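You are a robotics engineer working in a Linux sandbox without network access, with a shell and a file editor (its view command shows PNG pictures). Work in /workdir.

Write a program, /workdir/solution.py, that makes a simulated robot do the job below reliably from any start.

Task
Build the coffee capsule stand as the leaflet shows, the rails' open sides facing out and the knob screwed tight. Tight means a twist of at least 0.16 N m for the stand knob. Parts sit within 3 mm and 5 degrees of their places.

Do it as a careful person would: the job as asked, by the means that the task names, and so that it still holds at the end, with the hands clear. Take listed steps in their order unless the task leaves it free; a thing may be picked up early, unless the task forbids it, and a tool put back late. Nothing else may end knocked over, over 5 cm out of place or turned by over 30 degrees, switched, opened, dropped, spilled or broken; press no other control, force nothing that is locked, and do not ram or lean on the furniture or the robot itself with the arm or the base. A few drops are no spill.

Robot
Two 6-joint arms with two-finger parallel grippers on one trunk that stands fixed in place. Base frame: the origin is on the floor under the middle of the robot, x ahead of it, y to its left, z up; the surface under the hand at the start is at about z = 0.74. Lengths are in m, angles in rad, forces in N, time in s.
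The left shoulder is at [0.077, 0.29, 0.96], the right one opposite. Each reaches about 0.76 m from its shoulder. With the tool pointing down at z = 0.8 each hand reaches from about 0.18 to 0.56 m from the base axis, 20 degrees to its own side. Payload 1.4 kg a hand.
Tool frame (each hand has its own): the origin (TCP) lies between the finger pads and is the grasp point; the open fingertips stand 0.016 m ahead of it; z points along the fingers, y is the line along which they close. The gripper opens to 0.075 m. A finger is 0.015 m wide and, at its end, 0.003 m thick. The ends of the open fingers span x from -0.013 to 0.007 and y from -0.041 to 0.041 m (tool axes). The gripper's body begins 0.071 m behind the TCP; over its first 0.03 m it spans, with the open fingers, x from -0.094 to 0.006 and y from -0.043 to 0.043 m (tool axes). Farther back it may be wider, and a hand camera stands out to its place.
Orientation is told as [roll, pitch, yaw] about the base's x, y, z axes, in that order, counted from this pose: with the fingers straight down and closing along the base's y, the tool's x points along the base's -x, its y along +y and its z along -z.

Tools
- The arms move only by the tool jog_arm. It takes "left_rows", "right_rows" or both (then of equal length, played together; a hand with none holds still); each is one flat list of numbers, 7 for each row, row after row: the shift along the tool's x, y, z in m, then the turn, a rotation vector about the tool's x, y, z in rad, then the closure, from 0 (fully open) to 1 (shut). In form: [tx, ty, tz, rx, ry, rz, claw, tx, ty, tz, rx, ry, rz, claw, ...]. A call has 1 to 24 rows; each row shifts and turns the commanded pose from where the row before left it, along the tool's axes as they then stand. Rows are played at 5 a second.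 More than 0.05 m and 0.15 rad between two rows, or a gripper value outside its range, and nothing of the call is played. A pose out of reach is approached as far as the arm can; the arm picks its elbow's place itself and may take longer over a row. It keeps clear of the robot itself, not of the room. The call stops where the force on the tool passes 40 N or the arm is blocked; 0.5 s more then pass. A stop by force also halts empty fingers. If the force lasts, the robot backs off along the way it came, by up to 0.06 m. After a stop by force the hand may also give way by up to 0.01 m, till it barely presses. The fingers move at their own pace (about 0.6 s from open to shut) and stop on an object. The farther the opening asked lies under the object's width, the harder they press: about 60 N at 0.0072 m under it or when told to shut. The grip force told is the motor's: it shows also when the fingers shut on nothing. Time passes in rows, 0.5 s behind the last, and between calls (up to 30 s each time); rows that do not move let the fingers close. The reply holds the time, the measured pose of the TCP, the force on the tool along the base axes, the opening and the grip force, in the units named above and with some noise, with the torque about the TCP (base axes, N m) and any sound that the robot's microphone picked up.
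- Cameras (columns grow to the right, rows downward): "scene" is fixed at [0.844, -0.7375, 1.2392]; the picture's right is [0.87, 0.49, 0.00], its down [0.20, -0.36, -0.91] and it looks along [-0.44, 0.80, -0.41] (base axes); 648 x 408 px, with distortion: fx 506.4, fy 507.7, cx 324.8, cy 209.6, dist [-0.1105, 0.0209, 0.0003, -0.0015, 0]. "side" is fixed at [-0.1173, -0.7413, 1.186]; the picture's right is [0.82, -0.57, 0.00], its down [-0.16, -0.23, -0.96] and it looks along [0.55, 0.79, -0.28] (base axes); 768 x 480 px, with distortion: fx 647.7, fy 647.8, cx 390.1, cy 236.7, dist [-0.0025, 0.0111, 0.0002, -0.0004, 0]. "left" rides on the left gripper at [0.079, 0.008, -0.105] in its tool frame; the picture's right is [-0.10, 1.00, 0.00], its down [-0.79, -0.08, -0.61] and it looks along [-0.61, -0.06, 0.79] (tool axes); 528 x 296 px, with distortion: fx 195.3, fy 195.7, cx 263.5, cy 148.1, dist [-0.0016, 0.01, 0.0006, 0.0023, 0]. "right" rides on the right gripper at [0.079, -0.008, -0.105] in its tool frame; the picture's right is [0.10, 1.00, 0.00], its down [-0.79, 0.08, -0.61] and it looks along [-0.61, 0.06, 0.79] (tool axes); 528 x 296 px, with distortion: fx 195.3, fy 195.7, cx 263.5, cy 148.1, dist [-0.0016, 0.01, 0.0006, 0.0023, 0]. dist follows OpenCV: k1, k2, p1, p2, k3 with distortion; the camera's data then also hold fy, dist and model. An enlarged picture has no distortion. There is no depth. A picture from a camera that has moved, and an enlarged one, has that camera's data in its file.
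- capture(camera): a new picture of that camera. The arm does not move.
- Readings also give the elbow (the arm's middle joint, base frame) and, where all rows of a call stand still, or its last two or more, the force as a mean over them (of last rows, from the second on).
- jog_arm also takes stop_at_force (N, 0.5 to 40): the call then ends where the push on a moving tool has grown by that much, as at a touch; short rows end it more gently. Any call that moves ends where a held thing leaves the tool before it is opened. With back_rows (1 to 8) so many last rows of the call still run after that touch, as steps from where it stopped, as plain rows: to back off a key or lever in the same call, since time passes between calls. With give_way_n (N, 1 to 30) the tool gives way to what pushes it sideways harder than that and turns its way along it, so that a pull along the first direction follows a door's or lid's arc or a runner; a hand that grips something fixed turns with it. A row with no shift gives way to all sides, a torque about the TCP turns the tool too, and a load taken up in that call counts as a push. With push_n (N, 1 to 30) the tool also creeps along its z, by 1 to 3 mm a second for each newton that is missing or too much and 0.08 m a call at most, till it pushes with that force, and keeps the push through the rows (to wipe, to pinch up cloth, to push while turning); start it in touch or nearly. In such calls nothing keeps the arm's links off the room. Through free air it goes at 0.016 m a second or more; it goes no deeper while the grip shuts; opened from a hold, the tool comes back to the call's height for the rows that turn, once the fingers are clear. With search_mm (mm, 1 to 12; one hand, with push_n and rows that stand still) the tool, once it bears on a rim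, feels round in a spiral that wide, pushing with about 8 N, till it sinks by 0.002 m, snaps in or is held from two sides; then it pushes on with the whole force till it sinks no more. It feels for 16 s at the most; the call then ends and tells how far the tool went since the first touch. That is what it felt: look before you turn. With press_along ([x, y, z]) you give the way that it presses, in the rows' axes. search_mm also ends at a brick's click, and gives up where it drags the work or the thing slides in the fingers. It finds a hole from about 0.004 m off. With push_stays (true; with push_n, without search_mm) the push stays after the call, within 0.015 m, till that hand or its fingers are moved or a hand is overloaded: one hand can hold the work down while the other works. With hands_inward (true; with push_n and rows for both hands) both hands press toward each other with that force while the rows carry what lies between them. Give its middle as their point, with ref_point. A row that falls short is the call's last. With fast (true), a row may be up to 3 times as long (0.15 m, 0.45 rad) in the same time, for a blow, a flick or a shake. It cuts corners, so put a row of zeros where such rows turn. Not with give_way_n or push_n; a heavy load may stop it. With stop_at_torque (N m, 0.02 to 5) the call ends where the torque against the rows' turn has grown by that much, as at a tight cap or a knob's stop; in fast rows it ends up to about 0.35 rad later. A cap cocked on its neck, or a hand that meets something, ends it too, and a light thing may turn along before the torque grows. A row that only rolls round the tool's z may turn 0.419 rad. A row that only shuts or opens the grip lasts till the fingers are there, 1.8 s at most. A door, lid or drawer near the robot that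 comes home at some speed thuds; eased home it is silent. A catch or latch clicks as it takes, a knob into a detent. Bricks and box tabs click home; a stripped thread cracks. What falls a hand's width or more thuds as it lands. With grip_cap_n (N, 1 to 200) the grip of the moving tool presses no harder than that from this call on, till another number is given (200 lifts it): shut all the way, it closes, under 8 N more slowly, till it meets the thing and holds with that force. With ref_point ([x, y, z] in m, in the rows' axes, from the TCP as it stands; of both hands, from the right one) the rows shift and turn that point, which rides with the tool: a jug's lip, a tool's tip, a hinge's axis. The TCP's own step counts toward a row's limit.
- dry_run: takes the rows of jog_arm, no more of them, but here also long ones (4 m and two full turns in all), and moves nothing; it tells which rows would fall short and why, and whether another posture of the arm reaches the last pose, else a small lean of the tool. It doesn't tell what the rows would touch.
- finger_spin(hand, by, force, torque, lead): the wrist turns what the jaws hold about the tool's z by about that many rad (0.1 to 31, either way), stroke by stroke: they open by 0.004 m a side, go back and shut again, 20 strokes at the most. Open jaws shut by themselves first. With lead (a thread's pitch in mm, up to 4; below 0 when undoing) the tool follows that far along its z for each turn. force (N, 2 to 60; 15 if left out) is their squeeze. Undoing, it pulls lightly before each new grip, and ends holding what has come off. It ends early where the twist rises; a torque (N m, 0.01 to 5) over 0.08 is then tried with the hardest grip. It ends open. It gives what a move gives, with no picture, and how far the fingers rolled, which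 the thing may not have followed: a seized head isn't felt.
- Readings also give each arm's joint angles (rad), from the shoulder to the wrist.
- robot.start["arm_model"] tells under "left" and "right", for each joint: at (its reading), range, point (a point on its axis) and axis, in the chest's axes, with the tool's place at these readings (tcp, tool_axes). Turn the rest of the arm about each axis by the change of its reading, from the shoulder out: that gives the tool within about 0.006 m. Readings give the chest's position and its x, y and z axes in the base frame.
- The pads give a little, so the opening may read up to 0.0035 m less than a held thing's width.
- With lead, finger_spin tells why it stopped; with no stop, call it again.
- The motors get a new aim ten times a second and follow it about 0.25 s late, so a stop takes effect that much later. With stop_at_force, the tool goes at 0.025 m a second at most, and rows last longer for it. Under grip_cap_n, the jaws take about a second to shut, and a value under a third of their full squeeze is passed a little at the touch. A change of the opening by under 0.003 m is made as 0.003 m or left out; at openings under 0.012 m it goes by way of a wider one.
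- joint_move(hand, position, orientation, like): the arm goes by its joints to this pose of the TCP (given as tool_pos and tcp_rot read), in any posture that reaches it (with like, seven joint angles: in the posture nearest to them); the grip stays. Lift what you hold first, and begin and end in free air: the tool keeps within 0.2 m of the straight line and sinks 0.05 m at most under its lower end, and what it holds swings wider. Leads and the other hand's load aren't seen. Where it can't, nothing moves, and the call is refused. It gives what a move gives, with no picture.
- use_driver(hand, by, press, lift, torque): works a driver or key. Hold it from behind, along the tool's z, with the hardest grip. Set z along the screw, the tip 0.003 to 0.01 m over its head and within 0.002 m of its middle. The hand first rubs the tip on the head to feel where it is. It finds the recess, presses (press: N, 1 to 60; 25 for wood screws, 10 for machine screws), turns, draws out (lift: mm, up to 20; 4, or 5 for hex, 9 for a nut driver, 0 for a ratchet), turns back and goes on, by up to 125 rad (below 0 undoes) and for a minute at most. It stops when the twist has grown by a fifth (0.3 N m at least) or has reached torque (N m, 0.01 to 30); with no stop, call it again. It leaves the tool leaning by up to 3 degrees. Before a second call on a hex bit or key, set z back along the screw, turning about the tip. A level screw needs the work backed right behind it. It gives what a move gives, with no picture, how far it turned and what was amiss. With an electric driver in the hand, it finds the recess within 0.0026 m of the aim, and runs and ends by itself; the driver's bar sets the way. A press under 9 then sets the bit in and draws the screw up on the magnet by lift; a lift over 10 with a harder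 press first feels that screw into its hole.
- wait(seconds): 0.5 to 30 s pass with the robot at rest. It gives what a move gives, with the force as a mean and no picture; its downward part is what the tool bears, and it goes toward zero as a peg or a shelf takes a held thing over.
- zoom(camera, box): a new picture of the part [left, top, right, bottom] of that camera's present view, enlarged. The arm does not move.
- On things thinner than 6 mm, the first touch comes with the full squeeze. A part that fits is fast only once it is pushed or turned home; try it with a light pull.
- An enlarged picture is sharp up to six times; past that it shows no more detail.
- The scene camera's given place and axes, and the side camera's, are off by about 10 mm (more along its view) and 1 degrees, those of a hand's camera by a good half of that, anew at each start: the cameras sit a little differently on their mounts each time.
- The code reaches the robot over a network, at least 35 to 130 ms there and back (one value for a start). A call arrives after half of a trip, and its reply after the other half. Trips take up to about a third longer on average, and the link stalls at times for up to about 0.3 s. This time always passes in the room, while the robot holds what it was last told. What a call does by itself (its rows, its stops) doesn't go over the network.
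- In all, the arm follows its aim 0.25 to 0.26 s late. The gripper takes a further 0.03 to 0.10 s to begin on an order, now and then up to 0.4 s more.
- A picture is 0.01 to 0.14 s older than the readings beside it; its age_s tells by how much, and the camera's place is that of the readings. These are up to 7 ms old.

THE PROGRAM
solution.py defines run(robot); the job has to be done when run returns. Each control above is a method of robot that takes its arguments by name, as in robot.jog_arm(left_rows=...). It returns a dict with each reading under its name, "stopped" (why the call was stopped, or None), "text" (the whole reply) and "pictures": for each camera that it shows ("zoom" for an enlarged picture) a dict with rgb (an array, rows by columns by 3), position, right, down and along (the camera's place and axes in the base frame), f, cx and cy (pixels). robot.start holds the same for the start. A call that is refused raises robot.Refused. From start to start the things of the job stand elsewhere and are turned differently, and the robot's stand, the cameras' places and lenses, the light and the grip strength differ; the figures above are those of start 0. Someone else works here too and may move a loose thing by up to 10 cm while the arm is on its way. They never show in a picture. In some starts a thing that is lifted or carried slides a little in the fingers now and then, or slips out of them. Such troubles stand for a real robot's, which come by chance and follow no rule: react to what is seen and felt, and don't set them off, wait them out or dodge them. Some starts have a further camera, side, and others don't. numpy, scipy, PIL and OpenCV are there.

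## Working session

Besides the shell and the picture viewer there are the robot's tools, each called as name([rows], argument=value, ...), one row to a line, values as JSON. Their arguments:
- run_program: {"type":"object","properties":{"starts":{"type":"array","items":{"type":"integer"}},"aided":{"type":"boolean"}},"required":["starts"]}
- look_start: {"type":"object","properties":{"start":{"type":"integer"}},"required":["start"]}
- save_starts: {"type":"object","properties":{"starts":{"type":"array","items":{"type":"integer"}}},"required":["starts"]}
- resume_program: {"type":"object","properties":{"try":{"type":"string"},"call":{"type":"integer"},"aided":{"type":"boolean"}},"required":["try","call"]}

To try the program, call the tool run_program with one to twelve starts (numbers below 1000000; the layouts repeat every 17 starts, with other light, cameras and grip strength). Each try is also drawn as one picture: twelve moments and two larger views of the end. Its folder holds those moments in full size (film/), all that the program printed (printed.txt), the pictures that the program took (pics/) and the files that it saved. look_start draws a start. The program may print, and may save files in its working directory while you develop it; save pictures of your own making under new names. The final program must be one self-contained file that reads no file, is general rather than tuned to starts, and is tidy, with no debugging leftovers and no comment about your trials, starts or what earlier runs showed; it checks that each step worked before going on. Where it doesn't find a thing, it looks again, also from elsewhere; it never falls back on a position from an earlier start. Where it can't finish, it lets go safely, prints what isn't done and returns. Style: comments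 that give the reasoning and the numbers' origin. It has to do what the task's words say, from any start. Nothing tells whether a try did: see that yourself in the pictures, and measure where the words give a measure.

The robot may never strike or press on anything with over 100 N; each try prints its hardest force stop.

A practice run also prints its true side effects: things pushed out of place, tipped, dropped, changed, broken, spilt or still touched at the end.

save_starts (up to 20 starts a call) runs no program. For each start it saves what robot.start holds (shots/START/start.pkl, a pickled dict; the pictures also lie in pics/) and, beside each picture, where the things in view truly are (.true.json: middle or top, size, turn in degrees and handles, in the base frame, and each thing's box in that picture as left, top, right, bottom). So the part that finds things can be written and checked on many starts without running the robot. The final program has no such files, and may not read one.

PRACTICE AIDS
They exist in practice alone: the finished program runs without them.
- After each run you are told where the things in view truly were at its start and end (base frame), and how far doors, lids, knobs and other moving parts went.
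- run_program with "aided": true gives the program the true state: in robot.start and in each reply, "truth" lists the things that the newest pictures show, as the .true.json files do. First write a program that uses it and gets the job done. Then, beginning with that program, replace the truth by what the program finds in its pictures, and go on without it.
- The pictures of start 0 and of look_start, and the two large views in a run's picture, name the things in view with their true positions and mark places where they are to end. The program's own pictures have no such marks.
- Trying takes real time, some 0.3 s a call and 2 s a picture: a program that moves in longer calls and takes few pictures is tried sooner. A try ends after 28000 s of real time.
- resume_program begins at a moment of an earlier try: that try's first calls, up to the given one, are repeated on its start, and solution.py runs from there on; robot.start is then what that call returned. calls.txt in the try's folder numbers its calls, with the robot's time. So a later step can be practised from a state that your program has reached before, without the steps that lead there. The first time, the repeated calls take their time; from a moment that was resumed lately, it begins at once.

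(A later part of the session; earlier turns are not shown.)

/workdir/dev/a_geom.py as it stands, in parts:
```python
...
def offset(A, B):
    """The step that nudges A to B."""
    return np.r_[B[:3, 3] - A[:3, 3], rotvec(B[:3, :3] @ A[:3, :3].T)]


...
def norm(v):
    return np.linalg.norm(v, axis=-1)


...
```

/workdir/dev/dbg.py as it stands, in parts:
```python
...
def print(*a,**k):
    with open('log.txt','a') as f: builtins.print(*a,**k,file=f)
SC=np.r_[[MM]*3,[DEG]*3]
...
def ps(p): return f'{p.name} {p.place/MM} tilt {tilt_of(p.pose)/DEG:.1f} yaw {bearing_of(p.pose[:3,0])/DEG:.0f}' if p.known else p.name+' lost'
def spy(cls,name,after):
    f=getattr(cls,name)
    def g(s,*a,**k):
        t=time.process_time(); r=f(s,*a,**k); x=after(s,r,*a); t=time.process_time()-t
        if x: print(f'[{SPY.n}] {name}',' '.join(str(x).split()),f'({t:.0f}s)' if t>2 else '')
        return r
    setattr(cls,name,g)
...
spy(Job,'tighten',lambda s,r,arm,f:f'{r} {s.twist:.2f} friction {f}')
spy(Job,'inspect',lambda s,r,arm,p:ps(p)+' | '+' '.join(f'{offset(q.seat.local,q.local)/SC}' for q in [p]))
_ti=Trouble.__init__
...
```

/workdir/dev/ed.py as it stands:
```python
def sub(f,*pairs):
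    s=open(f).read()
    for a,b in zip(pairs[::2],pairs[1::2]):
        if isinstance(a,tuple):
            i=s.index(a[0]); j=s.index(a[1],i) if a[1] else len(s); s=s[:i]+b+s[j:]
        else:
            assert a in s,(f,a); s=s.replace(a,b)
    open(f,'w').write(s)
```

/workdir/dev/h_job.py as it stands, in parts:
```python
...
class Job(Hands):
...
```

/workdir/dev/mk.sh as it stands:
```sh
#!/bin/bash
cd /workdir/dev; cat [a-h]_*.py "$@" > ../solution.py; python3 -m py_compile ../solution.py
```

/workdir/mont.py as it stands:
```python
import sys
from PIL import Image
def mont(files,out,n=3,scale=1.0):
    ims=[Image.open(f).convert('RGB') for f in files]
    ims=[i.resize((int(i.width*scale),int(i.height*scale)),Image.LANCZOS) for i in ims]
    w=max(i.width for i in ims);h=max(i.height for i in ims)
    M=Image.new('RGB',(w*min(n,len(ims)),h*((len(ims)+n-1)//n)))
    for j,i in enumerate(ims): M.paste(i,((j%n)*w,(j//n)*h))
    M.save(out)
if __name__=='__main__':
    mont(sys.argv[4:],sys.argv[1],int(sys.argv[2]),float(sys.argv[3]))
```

```bash
cd /workdir/dev; python3 - <<'E'
from ed import sub
sub('dbg.py',"spy(Job,'inspect',lambda s,r,arm,p:ps(p)+' | '+' '.join(f'{offset(q.seat.local,q.local)/SC}' for q in [p]))",
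"spy(Job,'inspect',lambda s,r,arm,p=None:ps(p) if p else 'stand')\n_bi=Job.sits_in\ndef bi(s,p,seat):\n    r=_bi(s,p,seat); d=offset(seat.pose,p.pose)\n    if r or (norm(d[:3])<.02 and (p in s.rails or abs(d[5])<(.8 if p is s.cream else .27))): print(f'[{SPY.n}] sits',p.name,r,d/SC)\n    return r\nJob.sits_in=bi")
E
./mk.sh dbg.py
```

```text
(no output)
```

run_program(starts=[9,10,14,16,19,28])

```text
start 9: the program ran to its end; ended at 121 s after 124 calls; force stops 0; side effects: none; picture: runs/013_start9/film.png
truly, at the start (base frame, m): thrust bearing middle [0.265, 0.074, 0.754], turned 81.0 degrees; black stand disc middle [0.325, 0.32, 0.764], turned -174.0 degrees; capsule rail middle [0.478, -0.17, 0.821], turned -90.0 degrees; capsule rail middle [0.478, -0.27, 0.821], turned -90.0 degrees; capsule rail middle [0.378, -0.17, 0.821], turned -90.0 degrees; capsule rail middle [0.378, -0.27, 0.821], turned -90.0 degrees; cream stand disc middle [0.521, 0.278, 0.764], turned -156.0 degrees; stand knob middle [0.312, 0.007, 0.763], turned -42.0 degrees; green work board middle [0.43, 0.0, 0.752], turned -90.0 degrees; capsule stand foot middle [0.46, 0.0, 0.845], turned -90.0 degrees
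truly, at the end (base frame, m): thrust bearing middle [0.264, 0.075, 0.753], turned 84.0 degrees; black stand disc middle [0.325, 0.32, 0.764], turned -174.0 degrees; capsule rail middle [0.478, -0.17, 0.821], turned -90.0 degrees; capsule rail middle [0.478, -0.27, 0.821], turned -90.0 degrees; capsule rail middle [0.378, -0.17, 0.821], turned -90.0 degrees; capsule rail middle [0.378, -0.27, 0.821], turned -90.0 degrees; cream stand disc middle [0.521, 0.278, 0.764], turned -156.0 degrees; stand knob middle [0.312, 0.007, 0.763], turned -42.0 degrees; capsule stand foot middle [0.46, 0.0, 0.845], turned -90.0 degrees; green work board middle [0.43, 0.0, 0.752], turned -90.0 degrees; capsule stand leaflet middle [0.765, 0.049, 0.873], turned -87.0 degrees
truly, parts that move: letter box door of flat 8 turns from 0 (shut) to 88 (open) degrees: 0 at the start, 0 to 0 on the way, 0 at the end; letter flap of flat 8 turns from 0 (shut) to 80 (open) degrees: -0 at the start, -0 to -0 on the way, -0 at the end; letter box door of flat 6 turns from 0 (shut) to 88 (open) degrees: 0 at the start, 0 to 0 on the way, 0 at the end; letter box lock of flat 8 turns from 0 (shut) to 90 (open) degrees: 0 at the start, 0 to 0 on the way, 0 at the end; letter flap of flat 6 turns from 0 (shut) to 80 (open) degrees: -0 at the start, -0 to -0 on the way, -0 at the end; letter box lock of flat 7 turns from 0 (shut) to 90 (open) degrees: 0 at the start, 0 to 0 on the way, 0 at the end; letter box lock of flat 5 turns from 0 (shut) to 90 (open) degrees: 0 at the start, 0 to 0 on the way, 0 at the end; letter box door of flat 7 turns from 0 (shut) to 88 (open) degrees: 0 at the start, 0 to 0 on the way, 0 at the end

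start 10: the program ran to its end; ended at 450 s after 471 calls; force stops 0; side effects: none; picture: runs/013_start10/film.png
truly, at the start (base frame, m): thrust bearing middle [0.322, 0.198, 0.756], turned 167.0 degrees; black stand disc middle [0.267, 0.381, 0.764], turned -20.0 degrees; capsule rail middle [0.428, -0.12, 0.821], turned -90.0 degrees; capsule rail middle [0.428, -0.22, 0.821], turned -90.0 degrees; capsule rail middle [0.328, -0.12, 0.821], turned -90.0 degrees; capsule rail middle [0.328, -0.22, 0.821], turned -90.0 degrees; cream stand disc middle [0.466, 0.351, 0.764], turned -83.0 degrees; stand knob middle [0.304, 0.051, 0.763], turned 35.0 degrees; letter box door of flat 8 middle [0.242, -0.546, 1.007], turned to 0.0 degrees (shut 0.0, open 88.0); letter flap of flat 8 middle [0.242, -0.546, 1.04], turned to -0.0 degrees (shut 0.0, open 80.0); letter box door of flat 6 middle [0.242, -0.546, 1.132], turned to 0.0 degrees (shut 0.0, open 88.0); letter flap of flat 6 middle [0.242, -0.546, 1.165], turned to -0.0 degrees (shut 0.0, open 80.0); letter box lock of flat 5 middle [0.412, -0.56, 1.115], turned to 0.0 degrees (shut 0.0, open 90.0); letter box lock of flat 6 middle [0.142, -0.56, 1.115], turned to 0.0 degrees (shut 0.0, open 90.0); letter box door of flat 7 middle [0.512, -0.546, 1.007], turned to 0.0 degrees (shut 0.0, open 88.0); letter flap of flat 7 middle [0.512, -0.546, 1.04], turned to -0.0 degrees (shut 0.0, open 80.0)
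truly, at the end (base frame, m): thrust bearing middle [0.41, 0.05, 0.772], turned -167.0 degrees; black stand disc middle [0.41, 0.05, 0.789], turned 2.0 degrees; capsule rail middle [0.408, 0.091, 0.845], turned -179.0 degrees; capsule rail middle [0.428, -0.22, 0.821], turned -90.0 degrees; capsule rail middle [0.451, 0.052, 0.845], turned 91.0 degrees; capsule rail middle [0.368, 0.048, 0.845], turned -89.0 degrees; cream stand disc middle [0.466, 0.351, 0.764], turned -83.0 degrees; stand knob middle [0.304, 0.051, 0.763], turned 35.0 degrees; letter box door of flat 8 middle [0.242, -0.546, 1.007], turned to 0.0 degrees (shut 0.0, open 88.0); letter flap of flat 8 middle [0.242, -0.546, 1.04], turned to -0.0 degrees (shut 0.0, open 80.0); letter box lock of flat 7 middle [0.412, -0.56, 0.99], turned to 0.0 degrees (shut 0.0, open 90.0); letter box door of flat 6 middle [0.242, -0.546, 1.132], turned to 0.0 degrees (shut 0.0, open 88.0); letter box lock of flat 5 middle [0.412, -0.56, 1.115], turned to 0.0 degrees (shut 0.0, open 90.0); letter flap of flat 6 middle [0.242, -0.546, 1.165], turned to -0.0 degrees (shut 0.0, open 80.0); letter box door of flat 7 middle [0.512, -0.546, 1.007], turned to 0.0 degrees (shut 0.0, open 88.0); letter flap of flat 7 middle [0.512, -0.546, 1.04], turned to -0.0 degrees (shut 0.0, open 80.0)
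truly, parts that move: letter box door of flat 8 turns from 0 (shut) to 88 (open) degrees: 0 at the start, 0 to 0 on the way, 0 at the end; letter flap of flat 8 turns from 0 (shut) to 80 (open) degrees: -0 at the start, -0 to -0 on the way, -0 at the end; letter box door of flat 6 turns from 0 (shut) to 88 (open) degrees: 0 at the start, 0 to 0 on the way, 0 at the end; letter flap of flat 6 turns from 0 (shut) to 80 (open) degrees: -0 at the start, -0 to -0 on the way, -0 at the end; letter box lock of flat 5 turns from 0 (shut) to 90 (open) degrees: 0 at the start, 0 to 0 on the way, 0 at the end; letter box lock of flat 6 turns from 0 (shut) to 90 (open) degrees: 0 at the start, 0 to 0 on the way, 0 at the end; letter box door of flat 7 turns from 0 (shut) to 88 (open) degrees: 0 at the start, 0 to 0 on the way, 0 at the end; letter flap of flat 7 turns from 0 (shut) to 80 (open) degrees: -0 at the start, -0 to -0 on the way, -0 at the end

start 14: the program ran to its end; ended at 355 s after 375 calls; force stops 0; side effects: none; picture: runs/013_start14/film.png
truly, at the start (base frame, m): thrust bearing middle [0.367, 0.091, 0.756], turned 12.0 degrees; black stand disc middle [0.313, 0.22, 0.764], turned 25.0 degrees; capsule rail middle [0.478, -0.22, 0.821], turned -90.0 degrees; capsule rail middle [0.478, -0.32, 0.821], turned -90.0 degrees; capsule rail middle [0.378, -0.22, 0.821], turned -90.0 degrees; capsule rail middle [0.378, -0.32, 0.821], turned -90.0 degrees; cream stand disc middle [0.573, 0.21, 0.764], turned 125.0 degrees; stand knob middle [0.336, 0.006, 0.763], turned -60.0 degrees; letter box door of flat 8 middle [0.292, -0.646, 1.007], turned to 0.0 degrees (shut 0.0, open 88.0); letter flap of flat 8 middle [0.292, -0.646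, 1.04], turned to -0.0 degrees (shut 0.0, open 80.0); letter box door of flat 6 middle [0.292, -0.646, 1.132], turned to 0.0 degrees (shut 0.0, open 88.0); letter box lock of flat 6 middle [0.192, -0.66, 1.115], turned to 0.0 degrees (shut 0.0, open 90.0); letter flap of flat 6 middle [0.292, -0.646, 1.165], turned to -0.0 degrees (shut 0.0, open 80.0); letter box lock of flat 7 middle [0.462, -0.66, 0.99], turned to 0.0 degrees (shut 0.0, open 90.0); letter box lock of flat 5 middle [0.462, -0.66, 1.115], turned to 0.0 degrees (shut 0.0, open 90.0); letter box door of flat 7 middle [0.562, -0.646, 1.007], turned to 0.0 degrees (shut 0.0, open 88.0)
truly, at the end (base frame, m): thrust bearing middle [0.46, -0.05, 0.772], turned -16.0 degrees; black stand disc middle [0.46, -0.05, 0.789], turned 79.0 degrees; capsule rail middle [0.468, -0.009, 0.845], turned 168.0 degrees; capsule rail middle [0.478, -0.32, 0.821], turned -90.0 degrees; capsule rail middle [0.501, -0.058, 0.845], turned 78.0 degrees; capsule rail middle [0.419, -0.042, 0.845], turned -102.0 degrees; cream stand disc middle [0.573, 0.21, 0.764], turned 125.0 degrees; stand knob middle [0.336, 0.006, 0.763], turned -60.0 degrees; green work board middle [0.43, -0.05, 0.752], turned -90.0 degrees; capsule stand foot middle [0.46, -0.05, 0.845], turned -90.0 degrees; letter box door of flat 8 middle [0.292, -0.646, 1.007], turned to 0.0 degrees (shut 0.0, open 88.0); letter flap of flat 8 middle [0.292, -0.646, 1.04], turned to -0.0 degrees (shut 0.0, open 80.0); letter box lock of flat 8 middle [0.192, -0.66, 0.99], turned to 0.0 degrees (shut 0.0, open 90.0); letter box door of flat 6 middle [0.292, -0.646, 1.132], turned to 0.0 degrees (shut 0.0, open 88.0); letter box lock of flat 6 middle [0.192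, -0.66, 1.115], turned to 0.0 degrees (shut 0.0, open 90.0); letter flap of flat 6 middle [0.292, -0.646, 1.165], turned to -0.0 degrees (shut 0.0, open 80.0)
truly, parts that move: letter box door of flat 8 turns from 0 (shut) to 88 (open) degrees: 0 at the start, 0 to 0 on the way, 0 at the end; letter flap of flat 8 turns from 0 (shut) to 80 (open) degrees: -0 at the start, -0 to -0 on the way, -0 at the end; letter box door of flat 6 turns from 0 (shut) to 88 (open) degrees: 0 at the start, 0 to 0 on the way, 0 at the end; letter box lock of flat 6 turns from 0 (shut) to 90 (open) degrees: 0 at the start, 0 to 0 on the way, 0 at the end; letter flap of flat 6 turns from 0 (shut) to 80 (open) degrees: -0 at the start, -0 to -0 on the way, -0 at the end; letter box lock of flat 7 turns from 0 (shut) to 90 (open) degrees: 0 at the start, 0 to 0 on the way, 0 at the end; letter box lock of flat 5 turns from 0 (shut) to 90 (open) degrees: 0 at the start, 0 to 0 on the way, 0 at the end; letter box door of flat 7 turns from 0 (shut) to 88 (open) degrees: 0 at the start, 0 to 0 on the way, 0 at the end

start 16: the program ran to its end; ended at 390 s after 397 calls; force stops 0; side effects: none; picture: runs/013_start16/film.png
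truly, at the start (base frame, m): thrust bearing middle [0.483, -0.167, 0.756], turned 165.0 degrees; black stand disc middle [0.347, 0.203, 0.764], turned 88.0 degrees; capsule rail middle [0.528, -0.22, 0.821], turned -90.0 degrees; capsule rail middle [0.528, -0.32, 0.821], turned -90.0 degrees; capsule rail middle [0.428, -0.22, 0.821], turned -90.0 degrees; capsule rail middle [0.428, -0.32, 0.821], turned -90.0 degrees; cream stand disc middle [0.348, 0.031, 0.764], turned 8.0 degrees; stand knob middle [0.399, -0.127, 0.763], turned -141.0 degrees; green work board middle [0.48, -0.05, 0.752], turned -90.0 degrees; capsule stand foot middle [0.51, -0.05, 0.845], turned -90.0 degrees; letter box door of flat 8 middle [0.342, -0.646, 1.007], turned to 0.0 degrees (shut 0.0, open 88.0); letter flap of flat 8 middle [0.342, -0.646, 1.04], turned to -0.0 degrees (shut 0.0, open 80.0); letter box door of flat 6 middle [0.342, -0.646, 1.132], turned to 0.0 degrees (shut 0.0, open 88.0); letter flap of flat 6 middle [0.342, -0.646, 1.165], turned to -0.0 degrees (shut 0.0, open 80.0); letter box lock of flat 7 middle [0.512, -0.66, 0.99], turned to 0.0 degrees (shut 0.0, open 90.0); letter box lock of flat 5 middle [0.512, -0.66, 1.115], turned to 0.0 degrees (shut 0.0, open 90.0)
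truly, at the end (base frame, m): thrust bearing middle [0.51, -0.05, 0.772], turned -126.0 degrees; black stand disc middle [0.51, -0.05, 0.789], turned 167.0 degrees; capsule rail middle [0.519, -0.009, 0.845], turned 165.0 degrees; capsule rail middle [0.528, -0.32, 0.821], turned -90.0 degrees; capsule rail middle [0.55, -0.06, 0.845], turned 76.0 degrees; capsule rail middle [0.469, -0.04, 0.845], turned -105.0 degrees; cream stand disc middle [0.348, 0.031, 0.764], turned 8.0 degrees; stand knob middle [0.399, -0.127, 0.763], turned -141.0 degrees; letter box door of flat 8 middle [0.342, -0.646, 1.007], turned to 0.0 degrees (shut 0.0, open 88.0); letter flap of flat 8 middle [0.342, -0.646, 1.04], turned to -0.0 degrees (shut 0.0, open 80.0); letter box door of flat 6 middle [0.342, -0.646, 1.132], turned to 0.0 degrees (shut 0.0, open 88.0); letter flap of flat 6 middle [0.342, -0.646, 1.165], turned to -0.0 degrees (shut 0.0, open 80.0); letter box lock of flat 7 middle [0.512, -0.66, 0.99], turned to 0.0 degrees (shut 0.0, open 90.0); letter box lock of flat 5 middle [0.512, -0.66, 1.115], turned to 0.0 degrees (shut 0.0, open 90.0); letter box door of flat 7 middle [0.612, -0.646, 1.007], turned to 0.0 degrees (shut 0.0, open 88.0); letter flap of flat 7 middle [0.612, -0.646, 1.04], turned to -0.0 degrees (shut 0.0, open 80.0)
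truly, parts that move: letter box door of flat 8 turns from 0 (shut) to 88 (open) degrees: 0 at the start, 0 to 0 on the way, 0 at the end; letter flap of flat 8 turns from 0 (shut) to 80 (open) degrees: -0 at the start, -0 to -0 on the way, -0 at the end; letter box door of flat 6 turns from 0 (shut) to 88 (open) degrees: 0 at the start, 0 to 0 on the way, 0 at the end; letter flap of flat 6 turns from 0 (shut) to 80 (open) degrees: -0 at the start, -0 to -0 on the way, -0 at the end; letter box lock of flat 7 turns from 0 (shut) to 90 (open) degrees: 0 at the start, 0 to 0 on the way, 0 at the end; letter box lock of flat 5 turns from 0 (shut) to 90 (open) degrees: 0 at the start, 0 to 0 on the way, 0 at the end; letter box lock of flat 8 turns from 0 (shut) to 90 (open) degrees: 0 at the start, 0 to 0 on the way, 0 at the end; letter box door of flat 7 turns from 0 (shut) to 88 (open) degrees: 0 at the start, 0 to 0 on the way, 0 at the end

start 19: the program ran to its end; ended at 637 s after 650 calls; force stops 0; side effects: none; picture: runs/013_start19/film.png
truly, at the start (base frame, m): thrust bearing middle [0.34, -0.196, 0.756], turned 88.0 degrees; black stand disc middle [0.351, 0.08, 0.764], turned 125.0 degrees; capsule rail middle [0.528, -0.17, 0.821], turned -90.0 degrees; capsule rail middle [0.528, -0.27, 0.821], turned -90.0 degrees; capsule rail middle [0.428, -0.17, 0.821], turned -90.0 degrees; capsule rail middle [0.428, -0.27, 0.821], turned -90.0 degrees; cream stand disc middle [0.516, 0.296, 0.764], turned 145.0 degrees; stand knob middle [0.407, -0.069, 0.763], turned 50.0 degrees; letter box lock of flat 8 middle [0.242, -0.61, 0.99], turned to 0.0 degrees (shut 0.0, open 90.0); letter box door of flat 8 middle [0.342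, -0.596, 1.007], turned to 0.0 degrees (shut 0.0, open 88.0); letter flap of flat 8 middle [0.342, -0.596, 1.04], turned to -0.0 degrees (shut 0.0, open 80.0); letter box lock of flat 6 middle [0.242, -0.61, 1.115], turned to 0.0 degrees (shut 0.0, open 90.0); letter box door of flat 6 middle [0.342, -0.596, 1.132], turned to 0.0 degrees (shut 0.0, open 88.0); letter flap of flat 6 middle [0.342, -0.596, 1.165], turned to -0.0 degrees (shut 0.0, open 80.0); letter box lock of flat 7 middle [0.512, -0.61, 0.99], turned to 0.0 degrees (shut 0.0, open 90.0); green work board middle [0.48, 0.0, 0.752], turned -90.0 degrees
truly, at the end (base frame, m): thrust bearing middle [0.51, 0.0, 0.772], turned 109.0 degrees; black stand disc middle [0.51, 0.0, 0.789], turned -100.0 degrees; capsule rail middle [0.517, 0.041, 0.845], turned 168.0 degrees; capsule rail middle [0.528, -0.27, 0.821], turned -90.0 degrees; capsule rail middle [0.551, -0.008, 0.845], turned 79.0 degrees; capsule rail middle [0.468, 0.007, 0.845], turned -102.0 degrees; cream stand disc middle [0.516, 0.296, 0.764], turned 145.0 degrees; stand knob middle [0.407, -0.069, 0.763], turned 50.0 degrees; capsule stand foot middle [0.51, 0.0, 0.845], turned -90.0 degrees; green work board middle [0.48, 0.0, 0.752], turned -90.0 degrees; capsule stand leaflet middle [0.761, -0.098, 0.873], turned -90.0 degrees
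truly, parts that move: letter box lock of flat 8 turns from 0 (shut) to 90 (open) degrees: 0 at the start, 0 to 0 on the way, 0 at the end; letter box door of flat 8 turns from 0 (shut) to 88 (open) degrees: 0 at the start, 0 to 0 on the way, 0 at the end; letter flap of flat 8 turns from 0 (shut) to 80 (open) degrees: -0 at the start, -0 to -0 on the way, -0 at the end; letter box lock of flat 6 turns from 0 (shut) to 90 (open) degrees: 0 at the start, 0 to 0 on the way, 0 at the end; letter box door of flat 6 turns from 0 (shut) to 88 (open) degrees: 0 at the start, 0 to 0 on the way, 0 at the end; letter flap of flat 6 turns from 0 (shut) to 80 (open) degrees: -0 at the start, -0 to -0 on the way, -0 at the end; letter box lock of flat 7 turns from 0 (shut) to 90 (open) degrees: 0 at the start, 0 to 0 on the way, 0 at the end; letter box lock of flat 5 turns from 0 (shut) to 90 (open) degrees: 0 at the start, 0 to 0 on the way, 0 at the end

start 28: the program ran to its end; ended at 201 s after 207 calls; force stops 0; side effects: none; picture: runs/013_start28/film.png
truly, at the start (base frame, m): thrust bearing middle [0.336, 0.022, 0.756], turned -114.0 degrees; black stand disc middle [0.366, 0.359, 0.764], turned 165.0 degrees; capsule rail middle [0.528, -0.07, 0.821], turned -90.0 degrees; capsule rail middle [0.528, -0.17, 0.821], turned -90.0 degrees; capsule rail middle [0.428, -0.07, 0.821], turned -90.0 degrees; capsule rail middle [0.428, -0.17, 0.821], turned -90.0 degrees; cream stand disc middle [0.583, 0.29, 0.764], turned -153.0 degrees; stand knob middle [0.366, 0.115, 0.763], turned -45.0 degrees; capsule stand foot middle [0.51, 0.1, 0.845], turned -90.0 degrees; green work board middle [0.48, 0.1, 0.752], turned -90.0 degrees; letter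 box door of flat 8 middle [0.342, -0.496, 1.007], turned to 0.0 degrees (shut 0.0, open 88.0); letter flap of flat 8 middle [0.342, -0.496, 1.04], turned to -0.0 degrees (shut 0.0, open 80.0); letter box lock of flat 8 middle [0.242, -0.51, 0.99], turned to 0.0 degrees (shut 0.0, open 90.0); letter box door of flat 6 middle [0.342, -0.496, 1.132], turned to 0.0 degrees (shut 0.0, open 88.0); letter box lock of flat 6 middle [0.242, -0.51, 1.115], turned to 0.0 degrees (shut 0.0, open 90.0); letter flap of flat 6 middle [0.342, -0.496, 1.165], turned to -0.0 degrees (shut 0.0, open 80.0)
truly, at the end (base frame, m): thrust bearing middle [0.51, 0.1, 0.772], turned -76.0 degrees; black stand disc middle [0.51, 0.1, 0.789], turned 63.0 degrees; capsule rail middle [0.528, -0.07, 0.821], turned -90.0 degrees; capsule rail middle [0.528, -0.17, 0.821], turned -90.0 degrees; capsule rail middle [0.423, 0.074, 0.758], turned 17.0 degrees; capsule rail middle [0.428, -0.17, 0.821], turned -90.0 degrees; cream stand disc middle [0.583, 0.29, 0.764], turned -153.0 degrees; stand knob middle [0.366, 0.115, 0.763], turned -45.0 degrees; capsule stand foot middle [0.51, 0.1, 0.845], turned -90.0 degrees; green work board middle [0.48, 0.1, 0.752], turned -90.0 degrees; letter box door of flat 8 middle [0.342, -0.496, 1.007], turned to 0.0 degrees (shut 0.0, open 88.0); letter flap of flat 8 middle [0.342, -0.496, 1.04], turned to -0.0 degrees (shut 0.0, open 80.0); letter box lock of flat 8 middle [0.242, -0.51, 0.99], turned to 0.0 degrees (shut 0.0, open 90.0); letter box door of flat 6 middle [0.342, -0.496, 1.132], turned to 0.0 degrees (shut 0.0, open 88.0); letter box lock of flat 6 middle [0.242, -0.51, 1.115], turned to 0.0 degrees (shut 0.0, open 90.0); letter flap of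 flat 6 middle [0.342, -0.496, 1.165], turned to -0.0 degrees (shut 0.0, open 80.0)
truly, parts that move: letter box door of flat 8 turns from 0 (shut) to 88 (open) degrees: 0 at the start, 0 to 0 on the way, 0 at the end; letter flap of flat 8 turns from 0 (shut) to 80 (open) degrees: -0 at the start, -0 to -0 on the way, -0 at the end; letter box lock of flat 8 turns from 0 (shut) to 90 (open) degrees: 0 at the start, 0 to 0 on the way, 0 at the end; letter box door of flat 6 turns from 0 (shut) to 88 (open) degrees: 0 at the start, 0 to 0 on the way, 0 at the end; letter box lock of flat 6 turns from 0 (shut) to 90 (open) degrees: 0 at the start, 0 to 0 on the way, 0 at the end; letter flap of flat 6 turns from 0 (shut) to 80 (open) degrees: -0 at the start, -0 to -0 on the way, -0 at the end; letter box lock of flat 7 turns from 0 (shut) to 90 (open) degrees: 0 at the start, 0 to 0 on the way, 0 at the end; letter box lock of flat 5 turns from 0 (shut) to 90 (open) degrees: 0 at the start, 0 to 0 on the way, 0 at the end
```

```bash
cd /workdir; for s in 9 28; do echo == $s; ./lg 013_start$s 150 | tail -n +6; done; echo == 14; ./lg 013_start14 150| tail -n +10
```

```text
== 9
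[18] search foot [453.7 -9.7 752.2] tilt 0.2 yaw -3 
[20] find_stand foot [454.4 -8.9 752. ] tilt 0.0 yaw -3 
[22] search black disc [319.2 310.8 752.1] tilt 0.1 yaw 6 
[32] search cream disc [514.5 268.4 752.1] tilt 0.1 yaw 24 (5s)
[34] search knob [305.8 -2.4 752. ] tilt 0.2 yaw 1 
[59] search bearing [264.3 65. 753.7] tilt 40.7 yaw 180 (12s)
[59] plan bearing right lean 70 from 157 to seat 27 
[82] grasp r lead [ 0.2 -0.5 -2.2] gap 30.4 off [-0. -0.8 1.3 -0.1 -0.1 0. ] 
 [83] stopped in row 4 (right hand): the held thing left the tool; the commanded pose is now the measured one
[83] TROUBLE the right arm stopped: stopped in row 4 (right hand): the held thing left the tool; the commanded pose is now the measured one play<move<
[88] inspect stand 
[94] search bearing [650.5 71.6 748.8] tilt 33.4 yaw -0 (3s)
[94] plan bearing NONE 
[94] plan bearing NONE 
[94] plan bearing NONE 
[94] plan bearing NONE 
[94] plan bearing NONE 
[94] plan bearing NONE 
[94] plan bearing NONE 
[94] plan bearing NONE 
[94] plan bearing NONE 
[94] plan bearing NONE 
[94] plan bearing NONE 
[94] plan bearing NONE 
[94] plan bearing NONE 
[94] TROUBLE the bearing can't be taken where it lies make_reachable<mount<advance<build
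[98] inspect stand 
[100] search bearing [650.6 68.9 748.8] tilt 33.7 yaw -0 
[100] plan bearing NONE 
[100] plan bearing NONE 
[100] plan bearing NONE 
[100] plan bearing NONE 
[100] plan bearing NONE 
[100] plan bearing NONE 
[100] plan bearing NONE 
[100] plan bearing NONE 
[100] plan bearing NONE 
[100] plan bearing NONE 
[100] plan bearing NONE 
[100] plan bearing NONE 
[100] plan bearing NONE 
[100] TROUBLE the bearing can't be taken where it lies make_reachable<mount<advance<build
[104] inspect stand 
[106] search bearing [650.8 66.4 748.9] tilt 33.9 yaw -0 
[106] plan bearing NONE 
[106] plan bearing NONE 
[106] plan bearing NONE 
[106] plan bearing NONE 
[106] plan bearing NONE 
[106] plan bearing NONE 
[106] plan bearing NONE 
[106] plan bearing NONE 
[106] plan bearing NONE 
[106] plan bearing NONE 
[106] plan bearing NONE 
[106] plan bearing NONE 
[106] plan bearing NONE 
[106] TROUBLE the bearing can't be taken where it lies make_reachable<mount<advance<build
[110] inspect stand 
[112] search bearing [651.1 63.2 748.8] tilt 33.7 yaw -0 
[112] plan bearing NONE 
[112] plan bearing NONE 
[112] plan bearing NONE 
[112] plan bearing NONE 
[112] plan bearing NONE 
[112] plan bearing NONE 
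[112] plan bearing NONE 
[112] plan bearing NONE 
[112] plan bearing NONE 
[112] plan bearing NONE 
[112] plan bearing NONE 
[112] plan bearing NONE 
[112] plan bearing NONE 
[112] TROUBLE the bearing can't be taken where it lies make_reachable<mount<advance<build
[116] inspect stand 
[118] search bearing [651.3 59.8 748.8] tilt 33.7 yaw -0 
[118] plan bearing NONE 
[118] plan bearing NONE 
[118] plan bearing NONE 
[118] plan bearing NONE 
[118] plan bearing NONE 
[118] plan bearing NONE 
[118] plan bearing NONE 
[118] plan bearing NONE 
[118] plan bearing NONE 
[118] plan bearing NONE 
[118] plan bearing NONE 
[118] plan bearing NONE 
[118] plan bearing NONE 
[118] TROUBLE the bearing can't be taken where it lies make_reachable<mount<advance<build
[122] inspect stand 
[124] search bearing [651.6 56.4 748.9] tilt 33.8 yaw -0 
[124] plan bearing NONE 
[124] plan bearing NONE 
[124] plan bearing NONE 
[124] plan bearing NONE 
[124] plan bearing NONE 
[124] plan bearing NONE 
[124] plan bearing NONE 
[124] plan bearing NONE 
[124] plan bearing NONE 
[124] plan bearing NONE 
[124] plan bearing NONE 
[124] plan bearing NONE 
[124] plan bearing NONE 
[124] TROUBLE the bearing can't be taken where it lies make_reachable<mount<advance<build
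ABORT
cpu 45 wall 195
== 28
[27] search foot [509.2 97.5 752.1] tilt 0.1 yaw 3 
[29] find_stand foot [509.4 97.3 752. ] tilt 0.0 yaw 3 
[37] search black disc [370. 356.3 752.3] tilt 0.3 yaw 75 (4s)
[39] search cream disc [585.5 284.9 752.2] tilt 0.2 yaw 27 
[41] search knob [368.3 112.4 752.1] tilt 0.3 yaw -1 
[43] search bearing [337.5 19.8 752.1] tilt 0.2 yaw 0 (2s)
[43] plan bearing left lean 35 from -60 to seat -27 
[72] grasp l lead [-1. 0.8 -2.6] gap 30.8 off [-0.6 0. 0.3 -0.1 0.2 0. ] 
[92] lower 11.7 l lead [ -0.3 0.2 -10. ] gap 30.8 
[95] lower -1.8 l lead [ 0.5 -0.6 0.9] gap 30.4 
[101] lower 0.3 l lead [ 0.1 0.2 -2.7] gap 30.4 
[108] sits bearing True [-0. -0.2 0. 0.1 0.1 29.9]
[108] inspect bearing [509.3 97.4 768. ] tilt 0.1 yaw 33 
[108] plan black disc left lean 35 from 45 to seat -27 
[118] grasp l lead [-1.3 1.2 -1.9] gap 29.3 off [ 0.3 -0.6 0.2 -0.4 -0.2 0.1] 
[138] lower -1.9 l lead [ 3.5 -1.4 0.9] gap 29.3 
[146] lower -2.7 l lead [ 3.4 -0.4 -0. ] gap 29.3 
[153] sits black disc True [ 0.3 0.1 0.4 -0. 0. -1.5]
[153] inspect black disc [509.3 97.6 777. ] tilt 0.0 yaw 2 
[153] plan rail left lean 40 from 0 to slot 2 
[165] grasp l lead [-0.2 -1.8 0.3] gap 51.7 off [ 0.1 1.7 -1.9 0.4 0.2 0.3] 
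 [169] stopped in row 5 (left hand): the held thing left the tool; the commanded pose is now the measured one
[169] TROUBLE the left arm stopped: stopped in row 5 (left hand): the held thing left the tool; the commanded pose is now the measured one play<move<t
[174] inspect stand 
[177] search rail [422.7 71.7 756.1] tilt 90.0 yaw 17 (10s)
[177] plan rail NONE 
[177] plan rail NONE 
[177] plan rail NONE 
[177] TROUBLE the rail can't be taken where it lies make_reachable<mount<advance<build
[181] inspect stand 
[183] search rail [422.8 71.7 756.1] tilt 90.0 yaw 13 
[183] plan rail NONE 
[183] plan rail NONE 
[183] plan rail NONE 
[183] TROUBLE the rail can't be taken where it lies make_reachable<mount<advance<build
[187] inspect stand 
[189] search rail [422.7 71.7 756.2] tilt 90.1 yaw 9 
[189] plan rail NONE 
[189] plan rail NONE 
[189] plan rail NONE 
[189] TROUBLE the rail can't be taken where it lies make_reachable<mount<advance<build
[193] inspect stand 
[195] search rail [422.6 71.5 756.1] tilt 90.0 yaw 16 
[195] plan rail NONE 
[195] plan rail NONE 
[195] plan rail NONE 
[195] TROUBLE the rail can't be taken where it lies make_reachable<mount<advance<build
[199] inspect stand 
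[201] search rail [422.6 71.5 756.1] tilt 90.0 yaw 18 
[201] plan rail NONE 
[201] plan rail NONE 
[201] plan rail NONE 
[201] TROUBLE the rail can't be taken where it lies make_reachable<mount<advance<build
[205] inspect stand 
[207] search rail [422.7 71.6 756.1] tilt 89.9 yaw 30 
[207] plan rail NONE 
[207] plan rail NONE 
[207] plan rail NONE 
[207] TROUBLE the rail can't be taken where it lies make_reachable<mount<advance<build
ABORT
cpu 40 wall 382
== 14
[26] search knob [336.8 7.3 752.1] tilt 0.3 yaw 8 
[28] search bearing [367.8 92.1 752. ] tilt 0.2 yaw -0 
[28] plan bearing right lean 40 from 60 to seat 34 
[39] grasp r lead [-0.1 0.1 -1.5] gap 30.2 off [-0.5 0.1 0.3 0. 0.1 0.1] 
[56] lower 12.3 r lead [ -0.3 -0.4 -10.2] gap 30.2 
[59] lower -3.3 r lead [3.1 0.3 0.9] gap 30.2 
[66] lower -0.5 r lead [ 2.8 0.8 -1.6] gap 30.2 
[73] sits bearing True [ 0.3 -0.3 -0. 0.3 0.1 -30.4]
[73] inspect bearing [461.1 -48.5 768. ] tilt 0.3 yaw -26 
[73] plan black disc right lean 40 from 70 to seat 19 
[83] grasp r lead [-1.2 -1.1 -3.4] gap 28.6 off [ 0.4 0.1 -0.6 0.2 0. -0.2] 
[103] lower 11.3 r lead [ 5.7 1.6 -12.9] gap 28.6 
[106] lower -7.4 r lead [5.6 0.9 6.1] gap 28.6 
[113] lower -0.3 r lead [7.4 2.3 4.2] gap 28.6 
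[120] sits black disc True [ 0.2 -0.1 0.1 0. 0. -30. ]
[120] inspect black disc [461.2 -48.9 777. ] tilt 0.0 yaw -26 
[120] plan rail right lean 35 from 0 to slot 64 
[133] grasp r lead [0.4 0.6 2.2] gap 51.8 off [ 1.7 -0.3 0.3 -0.2 -0.4 -0.4] 
[151] lower 1.0 r lead [ 2.4 -0.5 -5.1] gap 51.8 
[153] turn_carousel -77 r lead [ 2. -0.3 -1.9] gap 51.8 
[162] sits rail True [ 0.2 1. -0.4 -0.2 -0.1 -1.7]
[162] inspect rail [419.4 -41.3 843.9] tilt 2.8 yaw -11 
[162] plan rail right lean 35 from 0 to slot 79 
[173] grasp r lead [-0.2 -0.4 -0.9] gap 51.8 off [ 1.5 0.8 -0.3 -0.1 -0.2 -0.1] 
[197] lower 1.1 r lead [ 2.7 -0.5 -10. ] gap 51.8 
[199] turn_carousel -92 r lead [ 1.3 -0.4 -1.5] gap 51.8 
[208] sits rail True [-0. 0. -0.3 -0.4 0.2 0.1]
[208] sits rail True [-0.6 -0.2 -0. -0.2 -0.1 -1.9]
[208] inspect rail [420.6 -38.9 844.9] tilt 2.9 yaw -11 
[208] plan rail right lean 35 from 0 to slot 79 
[217] grasp r lead [0.6 0. 0.7] gap 51.8 off [-0.5 -0.1 -0.3 0.1 0.3 0.1] 
[237] lower 0.7 r lead [ 2.1 3.2 -0.5] gap 51.8 
[239] turn_carousel -92 r lead [ 0.7 -0.6 -1.9] gap 51.8 
[248] TROUBLE the rail is not in its seat inspect<mount<advance<build
[252] TROUBLE the black disc is not where it should be sight<inspect<recover<build
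[288] search black disc [460. -49. 777.5] tilt 0.2 yaw 80 (15s)
[290] TROUBLE the black disc is not where it should be sight<find_stand<advance<build
[294] TROUBLE the black disc is not where it should be sight<inspect<recover<build
[331] search black disc [460.1 -48.8 777.5] tilt 0.2 yaw 80 (15s)
[333] TROUBLE the black disc is not where it should be sight<find_stand<advance<build
[337] TROUBLE the black disc is not where it should be sight<inspect<recover<build
[373] search black disc [460. -48.9 777.6] tilt 0.2 yaw 80 (15s)
[375] TROUBLE the black disc is not where it should be sight<find_stand<advance<build
ABORT
cpu 78 wall 782
```

```bash
cd /workdir; grep -E "^ *\[2(4[0-9]|5[0-2]|90|0[5-8])\]" runs/013_start14/log.txt | cut -c1-220; ls runs/013_start14/d | sed -n 40,70p | tr '\n' ' '; python3 mont.py v/a.png 1 1.3 runs/013_start14/d/0246.png runs/013_start14/d/0248.png runs/013_start14/d/0252.png
```

```text
  [206] look r 0.1/0.1 board:100 foot:84(0.7/0.0) black:94(0.6/2.9) rail:96 rail:78
  [208] look r 0.2/0.0 board:100 foot:86(0.0/0.0) black:98(0.0/0.7) rail:92(0.3/0.5) rail:92(0.7/1.9)
[208] sits rail True [-0.   0.  -0.3 -0.4  0.2  0.1]
[208] sits rail True [-0.6 -0.2 -0.  -0.2 -0.1 -1.9]
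[208] inspect rail [420.6 -38.9 844.9] tilt 2.9 yaw -11 
[208] plan rail right lean 35 from 0 to slot 79 
  [246] look r 1.3/0.1 board:100 foot:83(0.3/0.0) black:91(0.9/3.4) rail:87 rail:91 rail:64
  [248] look r 0.7/0.1 board:99 foot:70(2.4/0.0) black:53(0.1/1.1) rail:49(3.1/3.1) rail:51(1.9/5.2) rail:45(4.8/7.5)
  [248] look r 0.2/0.0 board:87 foot:58(3.8/0.0) black:20(0.1/14.8) rail:20(5.6/7.3) rail:23(1.9/7.9) rail:24(15.0/6.0)
  [248] look r 0.6/0.1 board:87 foot:68(2.2/0.0) beari:43 black:24(0.0/3.2) rail:30(0.0/0.2) rail:30(0.0/0.4) rail:20(0.0/0.2)
[248] TROUBLE the rail is not in its seat inspect<mount<advance<build
  [252] look r 0.2/0.1 board:86 foot:61(2.0/0.0) black:20(2.5/11.0)
  [252] look r 0.2/0.0 board:87 foot:64(2.8/0.0) beari:27 black:25(0.7/2.0)
  [252] look r 0.2/0.0 board:86 foot:50(0.7/0.0) beari:29 black:0(0.0/0.1)
[252] TROUBLE the black disc is not where it should be sight<inspect<recover<build
  [290] look r 0.3/0.1 board:90 foot:81(1.0/0.0) black:26(0.1/6.3)
  [290] look r 0.1/0.0 board:90 foot:75(0.0/0.0) beari:15 black:20(0.0/1.6)
  [290] look r 0.0/0.0 board:90 foot:70(0.0/0.0) beari:19 black:0(0.0/0.0)
[290] TROUBLE the black disc is not where it should be sight<find_stand<advance<build
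0179.png 0187.png 0206.png 0208.png 0212.png 0215.png 0220.png 0223.png 0229.png 0246.png 0248.png 0252.png 0256c77.png 0261.png 0269.png 0278.png 0285.png 0288c70.png 0288c93.png 0288c94.png 0290.png 0294.png 0298c76.png 0298c77.png 0303.png 0311.png 0320.png 0328.png 0331c74.png 0331c91.png 0331c92.png 
```

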